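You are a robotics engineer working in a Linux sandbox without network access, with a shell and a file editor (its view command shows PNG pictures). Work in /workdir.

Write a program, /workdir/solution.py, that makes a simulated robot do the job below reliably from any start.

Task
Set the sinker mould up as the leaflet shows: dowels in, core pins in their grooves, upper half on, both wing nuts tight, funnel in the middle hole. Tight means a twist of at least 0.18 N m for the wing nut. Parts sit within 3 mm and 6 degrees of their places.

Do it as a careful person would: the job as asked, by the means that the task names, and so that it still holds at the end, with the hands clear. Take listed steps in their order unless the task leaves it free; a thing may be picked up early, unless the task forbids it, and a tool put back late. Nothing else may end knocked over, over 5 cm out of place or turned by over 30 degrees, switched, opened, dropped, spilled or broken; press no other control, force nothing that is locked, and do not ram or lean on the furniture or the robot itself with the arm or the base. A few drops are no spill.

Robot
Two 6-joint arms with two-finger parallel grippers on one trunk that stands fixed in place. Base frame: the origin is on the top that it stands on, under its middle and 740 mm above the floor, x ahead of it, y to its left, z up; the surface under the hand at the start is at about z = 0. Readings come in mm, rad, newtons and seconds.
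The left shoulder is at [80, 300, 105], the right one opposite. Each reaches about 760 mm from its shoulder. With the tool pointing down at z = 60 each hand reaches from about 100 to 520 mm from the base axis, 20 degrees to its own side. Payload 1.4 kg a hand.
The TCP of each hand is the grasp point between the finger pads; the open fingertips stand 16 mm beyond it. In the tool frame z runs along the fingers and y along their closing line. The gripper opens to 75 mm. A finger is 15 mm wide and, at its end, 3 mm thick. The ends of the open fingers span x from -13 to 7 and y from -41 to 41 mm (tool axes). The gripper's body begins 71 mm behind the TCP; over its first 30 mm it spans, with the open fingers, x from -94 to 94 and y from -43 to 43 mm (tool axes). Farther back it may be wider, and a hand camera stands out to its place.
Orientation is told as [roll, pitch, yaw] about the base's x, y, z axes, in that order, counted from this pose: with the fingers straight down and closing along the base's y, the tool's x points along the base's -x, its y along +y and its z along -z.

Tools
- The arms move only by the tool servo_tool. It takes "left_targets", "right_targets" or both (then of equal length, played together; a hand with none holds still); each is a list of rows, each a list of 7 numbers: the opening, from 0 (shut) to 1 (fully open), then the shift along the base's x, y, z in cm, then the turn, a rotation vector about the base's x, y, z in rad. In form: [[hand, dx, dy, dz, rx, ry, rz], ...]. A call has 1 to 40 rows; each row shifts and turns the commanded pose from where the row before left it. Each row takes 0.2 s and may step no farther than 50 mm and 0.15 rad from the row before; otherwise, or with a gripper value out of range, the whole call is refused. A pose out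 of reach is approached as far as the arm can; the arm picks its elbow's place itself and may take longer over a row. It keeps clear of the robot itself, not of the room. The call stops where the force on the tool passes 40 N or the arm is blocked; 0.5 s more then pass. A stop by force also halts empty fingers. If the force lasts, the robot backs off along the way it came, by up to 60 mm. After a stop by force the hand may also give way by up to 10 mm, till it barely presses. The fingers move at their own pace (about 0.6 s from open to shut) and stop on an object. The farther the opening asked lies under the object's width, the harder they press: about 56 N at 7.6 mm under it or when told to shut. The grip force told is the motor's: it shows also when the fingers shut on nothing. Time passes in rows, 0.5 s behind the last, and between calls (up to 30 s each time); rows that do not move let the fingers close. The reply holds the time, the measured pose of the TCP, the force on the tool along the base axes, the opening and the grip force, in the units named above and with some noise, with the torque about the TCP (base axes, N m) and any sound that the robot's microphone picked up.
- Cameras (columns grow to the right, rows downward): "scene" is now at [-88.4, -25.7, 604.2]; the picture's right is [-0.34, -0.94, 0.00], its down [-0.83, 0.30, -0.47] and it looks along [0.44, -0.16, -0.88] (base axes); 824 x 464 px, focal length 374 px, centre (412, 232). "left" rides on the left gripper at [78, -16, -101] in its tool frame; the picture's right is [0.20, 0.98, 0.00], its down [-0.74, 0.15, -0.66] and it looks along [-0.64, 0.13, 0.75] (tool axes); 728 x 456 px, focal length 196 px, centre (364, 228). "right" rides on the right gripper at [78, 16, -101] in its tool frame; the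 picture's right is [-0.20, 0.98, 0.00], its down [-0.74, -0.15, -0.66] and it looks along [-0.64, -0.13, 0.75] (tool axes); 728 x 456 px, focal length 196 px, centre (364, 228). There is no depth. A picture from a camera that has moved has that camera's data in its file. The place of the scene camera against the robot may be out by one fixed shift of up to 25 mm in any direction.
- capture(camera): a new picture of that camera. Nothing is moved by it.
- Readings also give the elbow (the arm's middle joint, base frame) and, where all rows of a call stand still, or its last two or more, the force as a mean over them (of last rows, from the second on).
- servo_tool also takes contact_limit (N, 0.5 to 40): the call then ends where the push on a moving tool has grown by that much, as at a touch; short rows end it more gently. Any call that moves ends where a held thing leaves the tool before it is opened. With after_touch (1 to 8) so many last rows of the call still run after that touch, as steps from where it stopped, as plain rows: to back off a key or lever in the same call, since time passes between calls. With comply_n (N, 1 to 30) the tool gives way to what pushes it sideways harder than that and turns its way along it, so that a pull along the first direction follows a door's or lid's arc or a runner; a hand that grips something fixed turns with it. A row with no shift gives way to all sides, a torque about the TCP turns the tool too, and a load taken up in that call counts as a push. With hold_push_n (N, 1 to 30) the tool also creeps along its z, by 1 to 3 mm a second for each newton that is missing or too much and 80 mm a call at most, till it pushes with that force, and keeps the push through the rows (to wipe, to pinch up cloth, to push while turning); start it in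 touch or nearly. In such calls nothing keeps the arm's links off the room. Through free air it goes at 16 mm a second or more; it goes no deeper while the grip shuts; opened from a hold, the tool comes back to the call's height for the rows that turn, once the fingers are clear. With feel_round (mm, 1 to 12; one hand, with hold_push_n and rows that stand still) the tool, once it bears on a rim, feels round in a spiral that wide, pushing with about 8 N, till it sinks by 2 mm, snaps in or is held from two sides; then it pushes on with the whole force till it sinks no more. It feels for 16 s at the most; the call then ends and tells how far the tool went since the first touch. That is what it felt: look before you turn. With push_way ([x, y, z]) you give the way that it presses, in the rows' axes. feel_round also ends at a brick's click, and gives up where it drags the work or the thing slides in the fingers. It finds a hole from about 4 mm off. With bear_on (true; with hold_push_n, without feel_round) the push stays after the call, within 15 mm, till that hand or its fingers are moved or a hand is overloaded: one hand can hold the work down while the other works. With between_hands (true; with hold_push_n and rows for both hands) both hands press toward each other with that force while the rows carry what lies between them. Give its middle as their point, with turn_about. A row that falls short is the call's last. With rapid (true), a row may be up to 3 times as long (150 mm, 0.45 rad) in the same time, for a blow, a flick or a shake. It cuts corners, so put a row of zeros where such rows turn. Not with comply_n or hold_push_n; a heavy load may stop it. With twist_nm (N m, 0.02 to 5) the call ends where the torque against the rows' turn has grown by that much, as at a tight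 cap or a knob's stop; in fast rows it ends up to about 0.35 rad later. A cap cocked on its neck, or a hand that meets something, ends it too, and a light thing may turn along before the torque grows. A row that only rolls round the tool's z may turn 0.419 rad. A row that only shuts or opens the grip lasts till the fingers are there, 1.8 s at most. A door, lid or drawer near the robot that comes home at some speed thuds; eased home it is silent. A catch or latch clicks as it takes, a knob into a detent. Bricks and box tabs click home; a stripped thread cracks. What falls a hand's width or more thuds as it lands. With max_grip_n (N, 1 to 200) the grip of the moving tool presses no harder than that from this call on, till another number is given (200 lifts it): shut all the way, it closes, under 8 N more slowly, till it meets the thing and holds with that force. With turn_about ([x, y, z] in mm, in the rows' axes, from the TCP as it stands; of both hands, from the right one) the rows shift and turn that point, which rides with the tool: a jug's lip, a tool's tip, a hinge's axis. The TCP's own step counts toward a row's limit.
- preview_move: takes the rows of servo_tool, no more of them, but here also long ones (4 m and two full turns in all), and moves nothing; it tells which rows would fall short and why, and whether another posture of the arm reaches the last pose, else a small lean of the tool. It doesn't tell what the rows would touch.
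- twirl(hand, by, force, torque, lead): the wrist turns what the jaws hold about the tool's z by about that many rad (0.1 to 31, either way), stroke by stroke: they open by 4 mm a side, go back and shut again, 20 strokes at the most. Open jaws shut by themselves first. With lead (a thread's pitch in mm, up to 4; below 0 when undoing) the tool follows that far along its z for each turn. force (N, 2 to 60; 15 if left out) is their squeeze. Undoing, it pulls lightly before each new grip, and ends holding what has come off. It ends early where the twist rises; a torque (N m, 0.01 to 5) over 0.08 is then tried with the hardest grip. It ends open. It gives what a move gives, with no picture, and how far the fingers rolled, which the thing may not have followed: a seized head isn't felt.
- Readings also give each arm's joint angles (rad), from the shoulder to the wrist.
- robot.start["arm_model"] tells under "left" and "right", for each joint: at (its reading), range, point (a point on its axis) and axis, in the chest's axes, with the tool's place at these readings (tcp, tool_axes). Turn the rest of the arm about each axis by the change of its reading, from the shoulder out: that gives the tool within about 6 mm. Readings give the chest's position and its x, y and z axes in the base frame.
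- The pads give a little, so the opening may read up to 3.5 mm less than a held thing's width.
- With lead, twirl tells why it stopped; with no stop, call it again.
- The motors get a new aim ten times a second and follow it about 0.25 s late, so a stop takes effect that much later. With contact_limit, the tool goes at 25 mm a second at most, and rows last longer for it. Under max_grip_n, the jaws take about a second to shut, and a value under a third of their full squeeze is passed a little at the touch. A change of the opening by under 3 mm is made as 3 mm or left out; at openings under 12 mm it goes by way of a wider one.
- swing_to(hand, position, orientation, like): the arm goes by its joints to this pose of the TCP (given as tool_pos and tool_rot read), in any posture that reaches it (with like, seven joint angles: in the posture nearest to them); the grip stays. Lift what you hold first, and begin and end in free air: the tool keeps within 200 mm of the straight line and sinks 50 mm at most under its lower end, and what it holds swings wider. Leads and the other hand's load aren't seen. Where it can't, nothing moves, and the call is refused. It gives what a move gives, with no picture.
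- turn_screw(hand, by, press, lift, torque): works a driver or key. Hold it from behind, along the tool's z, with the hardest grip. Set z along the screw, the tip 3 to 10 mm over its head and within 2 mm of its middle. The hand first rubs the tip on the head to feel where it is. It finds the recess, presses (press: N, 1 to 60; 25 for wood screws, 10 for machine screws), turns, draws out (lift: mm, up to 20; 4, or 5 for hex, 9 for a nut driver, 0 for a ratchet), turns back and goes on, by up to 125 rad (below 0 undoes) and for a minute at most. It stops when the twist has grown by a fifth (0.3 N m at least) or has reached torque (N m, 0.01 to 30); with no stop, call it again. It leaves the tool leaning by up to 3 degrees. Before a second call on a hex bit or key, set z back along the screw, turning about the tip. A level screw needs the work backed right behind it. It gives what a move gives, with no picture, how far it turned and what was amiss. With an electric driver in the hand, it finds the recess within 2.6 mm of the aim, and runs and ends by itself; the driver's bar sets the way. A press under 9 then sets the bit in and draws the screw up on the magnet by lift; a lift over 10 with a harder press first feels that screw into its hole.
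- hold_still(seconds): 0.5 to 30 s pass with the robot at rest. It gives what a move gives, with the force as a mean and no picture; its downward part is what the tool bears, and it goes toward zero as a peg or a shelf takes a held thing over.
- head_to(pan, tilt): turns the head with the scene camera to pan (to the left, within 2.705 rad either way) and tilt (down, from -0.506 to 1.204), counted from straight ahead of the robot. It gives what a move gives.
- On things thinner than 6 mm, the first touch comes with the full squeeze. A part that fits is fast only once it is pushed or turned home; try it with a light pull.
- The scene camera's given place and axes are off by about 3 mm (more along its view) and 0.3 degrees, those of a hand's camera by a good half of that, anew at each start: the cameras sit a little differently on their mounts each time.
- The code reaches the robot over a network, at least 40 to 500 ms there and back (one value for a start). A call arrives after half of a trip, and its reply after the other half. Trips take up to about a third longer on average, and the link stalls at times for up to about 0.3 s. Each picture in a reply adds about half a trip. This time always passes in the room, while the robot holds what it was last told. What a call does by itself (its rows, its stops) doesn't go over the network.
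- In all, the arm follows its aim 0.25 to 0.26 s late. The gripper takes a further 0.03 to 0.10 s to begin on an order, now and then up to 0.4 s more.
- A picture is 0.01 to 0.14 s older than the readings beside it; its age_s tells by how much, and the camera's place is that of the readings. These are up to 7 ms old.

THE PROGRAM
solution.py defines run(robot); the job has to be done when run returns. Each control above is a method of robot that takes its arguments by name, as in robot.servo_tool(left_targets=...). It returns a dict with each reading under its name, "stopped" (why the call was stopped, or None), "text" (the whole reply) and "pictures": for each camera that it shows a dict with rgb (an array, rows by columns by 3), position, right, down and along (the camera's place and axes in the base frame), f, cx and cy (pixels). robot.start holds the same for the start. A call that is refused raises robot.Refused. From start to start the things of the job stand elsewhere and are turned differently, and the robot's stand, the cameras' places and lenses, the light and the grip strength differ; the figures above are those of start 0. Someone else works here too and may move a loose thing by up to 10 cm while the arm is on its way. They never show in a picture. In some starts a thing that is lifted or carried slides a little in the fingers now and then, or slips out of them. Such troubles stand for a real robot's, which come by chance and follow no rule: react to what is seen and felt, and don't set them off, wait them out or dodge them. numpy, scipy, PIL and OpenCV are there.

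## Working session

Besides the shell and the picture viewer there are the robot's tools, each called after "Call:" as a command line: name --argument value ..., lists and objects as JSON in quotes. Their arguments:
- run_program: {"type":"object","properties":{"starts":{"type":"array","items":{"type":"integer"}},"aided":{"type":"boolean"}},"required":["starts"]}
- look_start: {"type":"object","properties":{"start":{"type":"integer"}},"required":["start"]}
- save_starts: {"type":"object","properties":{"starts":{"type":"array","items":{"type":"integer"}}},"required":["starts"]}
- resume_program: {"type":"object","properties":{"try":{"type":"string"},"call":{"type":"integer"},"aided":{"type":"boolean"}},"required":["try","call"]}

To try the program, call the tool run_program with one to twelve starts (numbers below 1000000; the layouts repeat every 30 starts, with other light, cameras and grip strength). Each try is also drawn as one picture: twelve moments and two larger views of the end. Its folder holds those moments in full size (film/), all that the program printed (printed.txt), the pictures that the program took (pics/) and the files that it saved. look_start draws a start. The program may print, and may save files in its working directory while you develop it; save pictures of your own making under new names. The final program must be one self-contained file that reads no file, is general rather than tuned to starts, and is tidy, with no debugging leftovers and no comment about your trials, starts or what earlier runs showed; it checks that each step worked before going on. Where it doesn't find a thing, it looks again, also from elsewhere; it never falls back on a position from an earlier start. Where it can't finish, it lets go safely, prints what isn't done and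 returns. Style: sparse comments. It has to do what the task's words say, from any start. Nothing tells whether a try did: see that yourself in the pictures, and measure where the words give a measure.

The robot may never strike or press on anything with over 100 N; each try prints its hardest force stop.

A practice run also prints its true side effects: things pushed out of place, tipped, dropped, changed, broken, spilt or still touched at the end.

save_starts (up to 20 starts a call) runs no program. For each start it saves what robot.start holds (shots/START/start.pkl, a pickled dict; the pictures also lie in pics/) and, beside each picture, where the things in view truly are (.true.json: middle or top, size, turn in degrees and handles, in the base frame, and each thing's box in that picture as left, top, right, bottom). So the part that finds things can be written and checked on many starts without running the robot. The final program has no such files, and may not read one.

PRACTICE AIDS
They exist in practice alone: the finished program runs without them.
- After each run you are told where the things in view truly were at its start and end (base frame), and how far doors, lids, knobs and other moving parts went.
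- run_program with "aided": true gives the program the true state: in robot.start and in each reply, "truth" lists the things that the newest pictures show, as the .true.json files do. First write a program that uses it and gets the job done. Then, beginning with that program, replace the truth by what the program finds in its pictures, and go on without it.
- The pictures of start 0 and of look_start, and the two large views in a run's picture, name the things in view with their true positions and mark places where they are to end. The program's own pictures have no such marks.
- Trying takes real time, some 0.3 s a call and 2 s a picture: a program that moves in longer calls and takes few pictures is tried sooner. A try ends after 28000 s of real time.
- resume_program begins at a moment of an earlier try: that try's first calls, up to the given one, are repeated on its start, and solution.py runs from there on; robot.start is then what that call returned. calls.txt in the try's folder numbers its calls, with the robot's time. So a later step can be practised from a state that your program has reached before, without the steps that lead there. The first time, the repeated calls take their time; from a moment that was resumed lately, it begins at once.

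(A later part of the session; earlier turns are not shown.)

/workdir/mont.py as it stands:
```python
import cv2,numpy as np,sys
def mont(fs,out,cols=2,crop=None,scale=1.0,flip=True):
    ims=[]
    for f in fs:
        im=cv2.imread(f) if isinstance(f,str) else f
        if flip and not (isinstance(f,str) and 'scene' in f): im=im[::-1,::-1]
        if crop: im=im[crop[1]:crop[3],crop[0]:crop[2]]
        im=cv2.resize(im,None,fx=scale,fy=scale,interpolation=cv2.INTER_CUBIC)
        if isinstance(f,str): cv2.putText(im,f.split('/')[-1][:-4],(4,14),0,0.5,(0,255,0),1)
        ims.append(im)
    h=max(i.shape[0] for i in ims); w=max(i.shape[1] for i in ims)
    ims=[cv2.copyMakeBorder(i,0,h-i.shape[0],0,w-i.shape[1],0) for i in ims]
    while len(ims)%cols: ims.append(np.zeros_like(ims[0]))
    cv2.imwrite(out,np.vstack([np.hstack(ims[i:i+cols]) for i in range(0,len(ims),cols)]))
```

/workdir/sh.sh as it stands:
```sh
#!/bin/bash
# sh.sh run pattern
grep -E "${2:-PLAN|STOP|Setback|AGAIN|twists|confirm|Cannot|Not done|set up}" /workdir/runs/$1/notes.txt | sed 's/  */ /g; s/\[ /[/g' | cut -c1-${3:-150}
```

```bash
cd /workdir; for s in 0 1 2 3 4 5; do echo == $s; ./sh.sh 024_start$s "STOP|Setback|AGAIN|Cannot|Not done|set up|Error"; done
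```

```text
== 0
#122 sunk AGAIN r [1.4 0.3 7.6 1. -0.6 -0.1] F [-3.4 -4.3 7.2] M [-0.15 0.14 0.02] gap 10.4
#128 sunk AGAIN r [5.8 4.5 9.2 1.9 -0.9 0.1] F [-0.9 -0.7 3. ] M [-0.08 0.03 0.01] gap 10.4
#138 sunk AGAIN r [-0.4 3.9 9.1 2.3 -0.9 -0.1] F [0.1 -0.3 3.2] M [-0.1 0.03 0.06] gap 10.4
#148 sunk AGAIN r [2.6 1.6 8.7 0.7 -0.9 -0.3] F [-3.7 -4.5 7.7] M [-0.14 0.13 0.02] gap 10.4
#154 sunk AGAIN r [0.6 0.5 4.8 1. -0.5 -0.3] F [0.7 1.2 2. ] M [-0.06 -0.04 -0.04] gap 10.4
#160 sunk AGAIN r [1.1 1.5 7.8 0.8 -0.8 -0.6] F [-3.4 -5.2 7.7] M [-0.11 0.06 0.01] gap 10.4
#166 sunk AGAIN r [2.7 0.6 8.1 1.2 -0.1 0.2] F [-3.1 -3.1 5.8] M [-0.07 0.03 0.01] gap 10.4
#176 sunk AGAIN r [1.5 1.1 7.4 1.1 -1. -0.4] F [-2.8 -4.8 6.5] M [-0.13 0.09 0.01] gap 10.4
#186 sunk AGAIN r [6.7 4.2 9.5 1.8 -0.7 -0. ] F [-0.2 -0. 2.4] M [-0.07 0. 0.01] gap 10.4
#192 sunk AGAIN r [5.5 6.9 9.8 1.5 -0.6 -0.1] F [0.5 0.5 2.7] M [-0.07 0.03 0.03] gap 10.4
#202 sunk AGAIN r [4.1 9.5 9.4 2.1 -0.9 -0.2] F [-0.6 -0.9 2.9] M [-0.08 0.02 -0.03] gap 10.4
#212 sunk AGAIN r [1.4 9.4 9.4 2.2 -0.9 0.1] F [-0.2 -0.2 3.1] M [-0.06 0.02 0.01] gap 10.4
#218 sunk AGAIN r [-1.9 2.5 9.3 0.8 -0.8 -0.4] F [-1.7 -3.4 5.4] M [-0.06 0.07 0. ] gap 10.4
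#228 sunk AGAIN r [-3.2 2.4 9.4 1.4 -0.8 -0.2] F [-0.5 -2.1 3.6] M [-0.08 0.01 0.04] gap 10.4
#238 sunk AGAIN r [-1.7 2.1 9.3 2.2 -0.9 -0.3] F [-0.5 -1.5 3.2] M [-0.09 0.1 0.09] gap 10.4
#244 sunk AGAIN r [1.8 0.3 4.3 1.2 -0.3 0.2] F [0.2 0.8 1.8] M [-0.04 0.03 0.02] gap 10.4
#254 sunk AGAIN r [3.1 -0.8 9. 1.8 -0.6 -0.1] F [-1.1 -0.8 2.6] M [-0.05 0.03 -0.02] gap 10.4
#260 sunk AGAIN r [3.9 1.4 9.1 1.5 -0.5 0.4] F [-3.2 -2.8 6.1] M [-0.12 0.07 0.03] gap 10.4
Setback: the dowel does not go in.
Cannot go on: no free way for the right hand.
Not done: dowel, core pin, core pin, core pin, core pin, upper half, wing nut, wing nut, funnel.
== 1
Setback: the dowel is not where it was.
 #372 servo_tool STOP stopped in row 1 (right hand): the held thing left the tool; the commanded pose is now the measured one []
Setback: the fingers closed to 0 mm on the wing nut.
 #420 servo_tool STOP stopped in row 16 (right hand): the held thing left the tool; the commanded pose is now the measured one []
Setback: the right hand was stopped: stopped in row 16 (right hand): the held thing left the tool; the commanded pose is now the measured one.
 #620 servo_tool STOP stopped in row 4 (right hand): the held thing left the tool; the commanded pose is now the measured one []
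Setback: the right hand was stopped: stopped in row 4 (right hand): the held thing left the tool; the commanded pose is now the measured one.
#716 sunk AGAIN l [-0.2 -0.7 4.5 -0.5 -0. -0.1] F [1.6 -0.9 4.2] M [0.03 0.01 0. ] gap 38.5
 #931 servo_tool STOP stopped in row 23 (right hand): the force on the tool passed its limit at 40 N (the readings are from after the stop); the comma
Setback: the right hand was stopped: stopped in row 23 (right hand): the force on the tool passed its limit at 40 N (the readings are from after the s
Setback: the funnel is not where it was.
Setback: the funnel was not where it had been.
#1065 sunk AGAIN r [0. 2.3 8.2 0.4 0.5 0.2] F [1.8 1.1 5.5] M [-0.13 0.01 -0.01] gap 37.4
#1075 sunk AGAIN r [-0.1 1. 11.3 1.5 0.5 -0. ] F [2.5 0.4 8. ] M [-0.17 -0.02 -0.03] gap 37.4
#1085 sunk AGAIN r [-3.5 1.3 2.7 0.8 -0.1 0.1] F [1.7 1. 0.6] M [0.01 0.06 0.01] gap 37.4
 if self.n > CAP: raise RuntimeError('cap')
RuntimeError: cap
== 2
 #582 servo_tool STOP stopped in row 2 (right hand): the held thing left the tool; the commanded pose is now the measured one []
Setback: the fingers closed to 0 mm on the wing nut.
Setback: a funnel cannot be found.
Cannot go on: a funnel cannot be found.
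Not done: funnel.
== 3
#69 sunk AGAIN r [0.1 0.1 3.1 0.1 -0.3 -0. ] F [-0.5 -0.6 -0.3] M [-0.01 0. 0. ] gap 10.1
Setback: the funnel was not where it had been.
 #902 servo_tool STOP stopped in row 2 (right hand): the held thing left the tool; the commanded pose is now the measured one []
Setback: the funnel slipped out of the fingers.
 #919 servo_tool STOP stopped in row 2 (right hand): the held thing left the tool; the commanded pose is now the measured one []
Setback: the funnel slipped out of the fingers.
 #936 servo_tool STOP stopped in row 2 (right hand): the held thing left the tool; the commanded pose is now the measured one []
Setback: the funnel slipped out of the fingers.
 #953 servo_tool STOP stopped in row 2 (right hand): the held thing left the tool; the commanded pose is now the measured one []
Setback: the funnel slipped out of the fingers.
 #971 servo_tool STOP stopped in row 2 (left hand): the held thing left the tool; the commanded pose is now the measured one []
Setback: the funnel slipped out of the fingers.
Cannot go on: the funnel slipped out of the fingers.
Not done: funnel.
== 4
 #305 servo_tool STOP stopped in row 2 (right hand): the held thing left the tool; the commanded pose is now the measured one []
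Setback: the wing nut slipped out of the fingers.
Setback: the fingers closed to 1 mm on the wing nut.
 #469 servo_tool STOP stopped in row 1 (right hand): the held thing left the tool; the commanded pose is now the measured one []
Setback: the fingers closed to 0 mm on the wing nut.
 #650 servo_tool STOP stopped in row 2 (right hand): the held thing left the tool; the commanded pose is now the measured one []
Setback: the wing nut slipped out of the fingers.
Setback: the fingers closed to 0 mm on the wing nut.
 #736 servo_tool STOP stopped in row 2 (right hand): the held thing left the tool; the commanded pose is now the measured one []
Cannot go on: the wing nut does not stay in its place.
Not done: wing nut, wing nut, funnel.
== 5
Setback: the dowel is not where it was.
 #730 servo_tool STOP stopped in row 6 (right hand): the held thing left the tool; the commanded pose is now the measured one []
Setback: the right hand was stopped: stopped in row 6 (right hand): the held thing left the tool; the commanded pose is now the measured one.
#767 sunk AGAIN r [0.6 0.1 8.6 0.3 -0.1 -0.4] F [3.2 0.1 7.4] M [-0.14 -0.01 0.01] gap 37.2
#773 sunk AGAIN r [1.9 -0.4 8.9 0.3 0.4 -0.1] F [2.6 0.7 6. ] M [-0.12 0.01 -0.02] gap 37.2
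#779 sunk AGAIN r [-2.6 -0.4 9.3 0.5 -0.7 0.2] F [0.8 -0.6 4.2] M [-0.11 -0.01 0.03] gap 37.2
#789 sunk AGAIN r [0.5 1.7 9.1 0.3 0.2 -0.1] F [3.2 1.6 5.9] M [-0.15 0.01 -0.05] gap 37.2
#799 sunk AGAIN r [-0.5 -2. 1.8 0.3 -0.4 -0. ] F [0.5 -0. 0.2] M [-0.01 0.05 -0.02] gap 37.2
Setback: a funnel cannot be found.
Cannot go on: a funnel cannot be found.
Not done: funnel.
```

```bash
cd /workdir && ./sh.sh 024_start0 . 140 | sed -n '/PLAN dowel/,$p' | sed -n '12,38p'; echo; ./sh.sh 024_start4 . 130 | sed -n '/PLAN wing/,$p' | grep -vE "brought|laid r" | head -90
```

```text
PLAN dowel 27.0 right 12 -119,-291,16 y-89 p-29 r0 -> -83,60,67 y45 p59 r0 True
#71 refresh dowel 0.80 [-119.6 -281.3 6.3] t90 | err [0.4 -0.3 0.3] t90
#77 at grip 2.3 r [1.2 -1. 0.7 -0.1 0.1 -0.1] F [-0.6 -2.4 6.5] M [-0.09 0.14 0.1 ] gap 29.5
#79 shut 12 r [1.4 -1.6 0.9 -0.2 0. -0.4] F [-0.8 -0.9 3.7] M [-0.04 0.08 0.06] gap 10.4
#82 lifted dowel 0.00 [-117.8 -280.3 18.9] t90 | err [0.2 -1.3 -0.1] t90 [4.59 0. 16.31]
#84 brought dowel 0.00 [-75.9 65.6 85.2] t1 | err [0.1 0.6 1.2] t1
#93 hover dowel 0.00 [-76.6 68.3 69. ] t0 | err [0.4 0.3 1. ] t1 [-0.6 0.3 -0. ]
#94 sunk r [0.9 0.5 7.5 0.6 -0.7 0. ] F [-2.5 -3.9 6.3] M [-0.09 0.11 0.01] gap 10.4
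#104 hover dowel 0.00 [-75.4 70.2 72.3] t1 | err [0.6 0.2 1.3] t1 [0.6 2.2 3.3]
#113 hover dowel 0.00 [-77.6 68.1 70.6] t0 | err [0.4 0.1 0.6] t1 [-1.6 0.1 1.6]
#122 sunk AGAIN r [1.4 0.3 7.6 1. -0.6 -0.1] F [-3.4 -4.3 7.2] M [-0.15 0.14 0.02] gap 10.4
#128 sunk AGAIN r [5.8 4.5 9.2 1.9 -0.9 0.1] F [-0.9 -0.7 3. ] M [-0.08 0.03 0.01] gap 10.4
#138 sunk AGAIN r [-0.4 3.9 9.1 2.3 -0.9 -0.1] F [0.1 -0.3 3.2] M [-0.1 0.03 0.06] gap 10.4
#148 sunk AGAIN r [2.6 1.6 8.7 0.7 -0.9 -0.3] F [-3.7 -4.5 7.7] M [-0.14 0.13 0.02] gap 10.4
#154 sunk AGAIN r [0.6 0.5 4.8 1. -0.5 -0.3] F [0.7 1.2 2. ] M [-0.06 -0.04 -0.04] gap 10.4
#160 sunk AGAIN r [1.1 1.5 7.8 0.8 -0.8 -0.6] F [-3.4 -5.2 7.7] M [-0.11 0.06 0.01] gap 10.4
#166 sunk AGAIN r [2.7 0.6 8.1 1.2 -0.1 0.2] F [-3.1 -3.1 5.8] M [-0.07 0.03 0.01] gap 10.4
#176 sunk AGAIN r [1.5 1.1 7.4 1.1 -1. -0.4] F [-2.8 -4.8 6.5] M [-0.13 0.09 0.01] gap 10.4
#186 sunk AGAIN r [6.7 4.2 9.5 1.8 -0.7 -0. ] F [-0.2 -0. 2.4] M [-0.07 0. 0.01] gap 10.4
#192 sunk AGAIN r [5.5 6.9 9.8 1.5 -0.6 -0.1] F [0.5 0.5 2.7] M [-0.07 0.03 0.03] gap 10.4
#202 sunk AGAIN r [4.1 9.5 9.4 2.1 -0.9 -0.2] F [-0.6 -0.9 2.9] M [-0.08 0.02 -0.03] gap 10.4
#212 sunk AGAIN r [1.4 9.4 9.4 2.2 -0.9 0.1] F [-0.2 -0.2 3.1] M [-0.06 0.02 0.01] gap 10.4
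#218 sunk AGAIN r [-1.9 2.5 9.3 0.8 -0.8 -0.4] F [-1.7 -3.4 5.4] M [-0.06 0.07 0. ] gap 10.4
#228 sunk AGAIN r [-3.2 2.4 9.4 1.4 -0.8 -0.2] F [-0.5 -2.1 3.6] M [-0.08 0.01 0.04] gap 10.4
#238 sunk AGAIN r [-1.7 2.1 9.3 2.2 -0.9 -0.3] F [-0.5 -1.5 3.2] M [-0.09 0.1 0.09] gap 10.4
#244 sunk AGAIN r [1.8 0.3 4.3 1.2 -0.3 0.2] F [0.2 0.8 1.8] M [-0.04 0.03 0.02] gap 10.4
#254 sunk AGAIN r [3.1 -0.8 9. 1.8 -0.6 -0.1] F [-1.1 -0.8 2.6] M [-0.05 0.03 -0.02] gap 10.4

PLAN wing nut 12.0 right 39 72,-242,30 y82 p37 r0 -> 80,-247,35 y-89 p-42 r0 False
#295 refresh wing nut 0.61 [73.8 -234.3 21.6] t91 | err [-0.2 -0.3 -0.4] t90
#301 at grip 1.1 r [-0.5 -1.1 -0.1 -0.1 0.1 -0.1] F [0.7 -1.3 3.6] M [0. 0.13 0.06] gap 56.8
#303 shut 39 r [-1.8 1.7 2. 1. 0. -0.6] F [-1. -0.5 2.8] M [-0.01 0.08 -0.01] gap 37.1
 #305 servo_tool STOP stopped in row 2 (right hand): the held thing left the tool; the commanded pose is now the measured one []
Setback: the wing nut slipped out of the fingers.
#309 examine wing nut 0.78 [68.2 -241. 32.6] t133 | err [2.2 -6. 10.6] t90
#311 examine wing nut 0.80 [65.9 -234.5 22.7] t111 | err [-0.1 0.5 0.7] t90
PLAN wing nut 21.0 right 32.0 65,-238,42 y29 p0 r0 -> -190,-83,32 y19 p0 r0 False
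#313 refresh wing nut 0.82 [65.7 -234.8 22.7] t111 | err [-0.3 0.2 0.7] t90
#318 at grip 4.9 r [0.9 0.3 2. 0.1 -0.3 -0. ] F [0.1 1. 0.8] M [-0.04 0.08 -0.04] gap 51.7
#320 shut 32 r [-2.6 0.9 -0.3 0.2 1.1 0.4] F [0.3 0. 0.4] M [0.01 0.05 -0.01] gap 0.7
Setback: the fingers closed to 1 mm on the wing nut.
#324 examine wing nut 0.77 [75.6 -233.7 21.8] t93 | err [0.6 1.3 -0.2] t90
#326 examine wing nut 0.78 [75.5 -234.3 21.9] t89 | err [0.5 0.7 -0.1] t90
PLAN wing nut 18.6 right 40.0 74,-240,31 y75 p0 r0 -> 79,-245,34 y87 p0 r0 False
#328 refresh wing nut 0.80 [75.1 -234.3 22.7] t89 | err [0.1 0.7 0.7] t90
#333 at grip 4.2 r [-0.2 -0.2 -0.5 0. -0.1 -0.1] F [-0.3 -0.3 0.6] M [0.04 0.06 0.01] gap 58.8
#335 shut 40 r [0.4 0.5 -2.2 -0.1 0.2 0.3] F [-0.6 -0. 0. ] M [0. 0.02 -0.03] gap 37.7
#338 lifted wing nut 0.00 [74.9 -234.3 36.4] t88 | err [-0.1 0.7 0.4] t90 [-5.47 -0.09 7.82]
#346 laid wing nut 0.00 [80.4 -240.3 24.6] t89 | err [-0.6 0.7 0.6] t90
#350 examine wing nut 0.83 [80.6 -239.7 21.8] t90 | err [-0.4 1.3 -0.2] t90
#352 examine wing nut 0.80 [81.1 -241.3 21.8] t91 | err [0.1 -0.3 -0.2] t90
PLAN wing nut 18.2 right 40.0 81,-241,31 y75 p0 r0 -> 80,-240,34 y84 p0 r0 False
#354 refresh wing nut 0.84 [80.7 -240.9 23. ] t91 | err [-0.3 0.1 1. ] t90
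#359 at grip 4.1 r [0.3 -0.6 -0.6 0.1 -0.2 -0.3] F [1.9 0.1 1.5] M [0.01 0.1 0.06] gap 57.5
#361 shut 40 r [-0.6 1.6 -2.8 0.2 0.4 0.3] F [-0.7 -0.2 0.5] M [-0.03 0.01 -0.02] gap 37.4
#364 lifted wing nut 0.00 [80.1 -241.7 37. ] t91 | err [1.1 -0.7 2. ] t90 [1.41 -0.16 7.13]
#376 laid wing nut 0.00 [81.4 -240.6 26.9] t91 | err [0.4 -0.6 1.9] t90
#380 examine wing nut 0.81 [77.7 -243.8 29.5] t138 | err [-3.3 -3.8 7.5] t90
#382 examine wing nut 0.79 [81.4 -240.2 21.8] t90 | err [0.4 -0.2 -0.2] t90
PLAN wing nut 18.1 right 40.0 81,-238,31 y89 p0 r0 -> 80,-238,34 y88 p0 r0 False
#384 refresh wing nut 0.82 [80.7 -240. 22.9] t90 | err [-0.3 0. 0.9] t90
#389 at grip 4.7 r [-0.3 0.4 -0.1 -0.1 -0. 0.1] F [1.4 0.4 1. ] M [0. 0.04 -0.04] gap 59.2
#391 shut 40 r [0.6 0.3 -1.6 -0.1 0.1 0.2] F [-0.2 -0.2 0.4] M [0.03 -0.04 0.01] gap 37.7
#394 lifted wing nut 0.00 [80.2 -240.3 37.7] t90 | err [0.2 0.7 1.7] t90 [2.25 -0.19 8.43]
#402 laid wing nut 0.00 [80.3 -239.8 23.2] t90 | err [0.3 0.2 1.2] t90
#406 examine wing nut 0.78 [79.8 -238.6 21.8] t91 | err [-0.2 1.4 -0.2] t90
#408 examine wing nut 0.79 [79.9 -240.4 21.8] t91 | err [-0.1 -0.4 -0.2] t90
PLAN wing nut 18.6 right 40.0 79,-240,31 y105 p0 r0 -> 79,-240,34 y95 p0 r0 False
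#410 refresh wing nut 0.79 [79.9 -239.7 23. ] t91 | err [-0.1 0.3 1. ] t90
#415 at grip 3.5 r [-1.2 0.4 -0.9 -0.3 0.2 0.1] F [0.1 -0.2 0.3] M [0.02 0.05 0. ] gap 58.8
#417 shut 40 r [-0.6 1.2 -1.9 0.1 0.3 -0.1] F [0.2 -0. 0.5] M [-0.03 0. -0.01] gap 33.7
#420 lifted wing nut 0.00 [78. -239.2 37.3] t91 | err [-5. 7.8 1.3] t84 [1.37 -0.43 8.14]
#428 laid wing nut 0.00 [80.2 -240.8 23.2] t91 | err [-4.8 8.2 1.2] t85
#432 examine wing nut 0.84 [84.3 -248.5 21.8] t90 | err [0.3 0.5 -0.2] t90
#434 examine wing nut 0.83 [83.2 -248.5 21.8] t89 | err [-0.8 0.5 -0.2] t90
PLAN wing nut 20.0 right 32.0 78,-241,40 y105 p-30 r0 -> 72,-235,43 y130 p-30 r0 False
#436 refresh wing nut 0.83 [83.6 -248.9 21.2] t89 | err [-0.4 0.1 -0.8] t90
#441 at grip 8.2 r [-0.1 0.2 -0.1 0.3 -0.1 0.1] F [-0.7 0.6 0.5] M [0.02 0. -0.05] gap 51.0
#443 shut 32 r [-0.1 0.8 -2. -0.1 0.1 0.4] F [0.5 0.4 0.4] M [0.03 0. -0.03] gap 30.3
#446 lifted wing nut 0.00 [84.3 -248.9 36.4] t89 | err [-0.7 1.1 -0.6] t90 [-0.33 -3.64 18.71]
#454 laid wing nut 0.00 [80.5 -238.5 27. ] t89 | err [-0.5 0.5 -1. ] t90
#458 examine wing nut 0.83 [81.9 -239.2 21.8] t90 | err [-0.1 0.8 -0.2] t90
#460 examine wing nut 0.81 [82.3 -239.3 21.8] t91 | err [0.3 0.7 -0.2] t90
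PLAN wing nut 19.4 right 26.0 75,-245,41 y-90 p0 r0 -> 74,-246,44 y-82 p0 r0 False
#462 refresh wing nut 0.84 [82. -240.1 22.3] t92 | err [-0. -0.1 0.3] t90
#467 at grip 12.9 r [0.1 -0. -0.8 0.2 -0. 0. ] F [1.6 0.6 0.8] M [0. 0.05 0.02] gap 43.9
 #469 servo_tool STOP stopped in row 1 (right hand): the held thing left the tool; the commanded pose is now the measured one []
#469 shut 26 r [-0.1 -0.7 -1.5 -0. 0.2 0.1] F [-0.1 -0. 0.8] M [0.05 -0.05 0.01] gap 10.2
#472 lifted wing nut 0.00 [77.9 -240.6 38.2] t92 | err [-7.1 -5.6 -1.8] t79 [6.69 3.54 18.49]
#480 laid wing nut 0.00 [78.1 -239.3 24.8] t92 | err [-5.9 -7.3 -1.2] t79
#484 examine wing nut 0.81 [86.8 -234. 21.8] t90 | err [0.8 -0. -0.2] t90
#486 examine wing nut 0.78 [86.7 -234.5 20.1] t87 | err [0.7 -0.5 -1.9] t90
PLAN wing nut 19.3 right 26.0 86,-243,40 y-45 p0 r0 -> 73,-246,45 y-82 p0 r0 False
#488 refresh wing nut 0.79 [86.7 -234.5 19.8] t88 | err [0.7 -0.5 -2.2] t90
#493 at grip 10.6 r [-0.4 -0.1 -1.1 0. 0.2 0.1] F [0.6 -0.5 0.6] M [-0.02 0.06 0. ] gap 44.2
#495 shut 26 r [-0.1 -0.3 -1.6 0.1 0.3 -0.3] F [2.6 0.1 0.7] M [-0.04 0.02 -0.04] gap 25.5
#498 lifted wing nut 0.00 [83.9 -237.1 33.8] t88 | err [-1.1 -2.1 -2.2] t89 [6.11 3.62 18.38]
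#510 laid wing nut 0.00 [79.6 -240.8 25. ] t88 | err [-2.4 -0.8 -2. ] t89
#514 examine wing nut 0.80 [76.9 -240.1 21.8] t90 | err [-0.1 -0.1 -0.2] t90
#516 examine wing nut 0.84 [76.5 -240.3 21.8] t91 | err [-0.5 -0.3 -0.2] t90
PLAN wing nut 19.2 right 26.0 83,-246,41 y-90 p0 r0 -> 85,-247,44 y-100 p0 r0 False
#518 refresh wing nut 0.84 [76.6 -240.3 21.8] t91 | err [-0.4 -0.3 -0.2] t90
#523 at grip 13.1 r [0.4 -0.8 -0.7 -0.2 0.1 -0.2] F [2.3 0.3 0.4] M [-0.03 0.06 0.02] gap 43.9
#525 shut 26 r [-0.7 -1.2 -1.4 -0.1 0.2 -0.1] F [-1.4 -0.1 0.1] M [0. -0.04 0.02] gap 25.2
#528 lifted wing nut 0.00 [75.3 -240.4 36.7] t91 | err [-0.7 -0.4 0.7] t90 [7.21 -6.95 18.58]
#540 laid wing nut 0.00 [80.7 -240.6 23.5] t91 | err [-0.3 -0.6 0.5] t90
#544 examine wing nut 0.83 [81.3 -240.4 21.8] t91 | err [0.3 -0.4 -0.2] t90
#546 examine wing nut 0.83 [80.6 -239.9 21.8] t90 | err [-0.4 0.1 -0.2] t90
PLAN wing nut 19.6 right 32.0 85,-238,37 y60 p0 r0 -> 85,-238,40 y61 p0 r0 False
#548 refresh wing nut 0.84 [80.7 -240.1 21.9] t90 | err [-0.3 -0.1 -0.1] t90
#553 at grip 5.7 r [-0.4 -0. -2. -0.3 0.3 0.1] F [-1.5 -1.4 0.2] M [0.02 0.03 0. ] gap 51.0
#555 shut 32 r [-0.6 0.4 -3.6 -0.2 0.4 -0.1] F [-0.3 -0.2 0.2] M [-0.03 0.02 0.04] gap 30.9
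#558 lifted wing nut 0.00 [80.2 -239.8 36. ] t90 | err [2.2 3.2 0. ] t92 [4.01 3.35 12.4 ]
#566 laid wing nut 0.00 [82. -239.4 24.3] t90 | err [2. 3.6 0.3] t91
#570 examine wing nut 0.86 [79.6 -243.5 21.8] t90 | err [-0.4 -0.5 -0.2] t90
#572 examine wing nut 0.85 [79.6 -243.5 21.8] t90 | err [-0.4 -0.5 -0.2] t90
PLAN wing nut 18.4 right 40.0 79,-241,31 y105 p0 r0 -> 80,-238,34 y88 p0 r0 False
#574 refresh wing nut 0.84 [79.4 -243.5 22.1] t91 | err [-0.6 -0.5 0.1] t90
```

```bash
cd /workdir && ls && wc -l src/*.py dev_common.py lib.py
```

```text
G.pkl
G2.pkl
__pycache__
ba0.py
ba1.py
ba2.py
dev_common.py
dev_exp1.py
dev_exp10.py
dev_exp2.py
dev_exp3.py
dev_exp4.py
dev_exp5.py
dev_exp6.py
dev_exp7.py
dev_exp8.py
dev_exp9.py
em.py
fing.py
lib.py
mk.sh
mont.py
pics
reg.pkl
runs
sh.sh
shots
solution.py
src
src_old
start0
t_c.py
t_c2.py
t_d.py
t_d2.py
t_e.py
t_f.py
t_kin.py
t_p.py
t_pl.py
t_s2.py
t_s3.py
t_scene.py
t_sh.py
t_st.py
t_up.py
t_v.py
t_x.py
  161 src/a_kin.py
  225 src/b_view.py
   52 src/c_board.py
  155 src/d_parts.py
  221 src/e_find.py
  201 src/f_hand.py
  195 src/g_bench.py
  209 src/h_plan.py
  127 src/i_eyes.py
  274 src/j_skill.py
  122 src/k_job.py
   71 dev_common.py
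   43 lib.py
 2056 total
```

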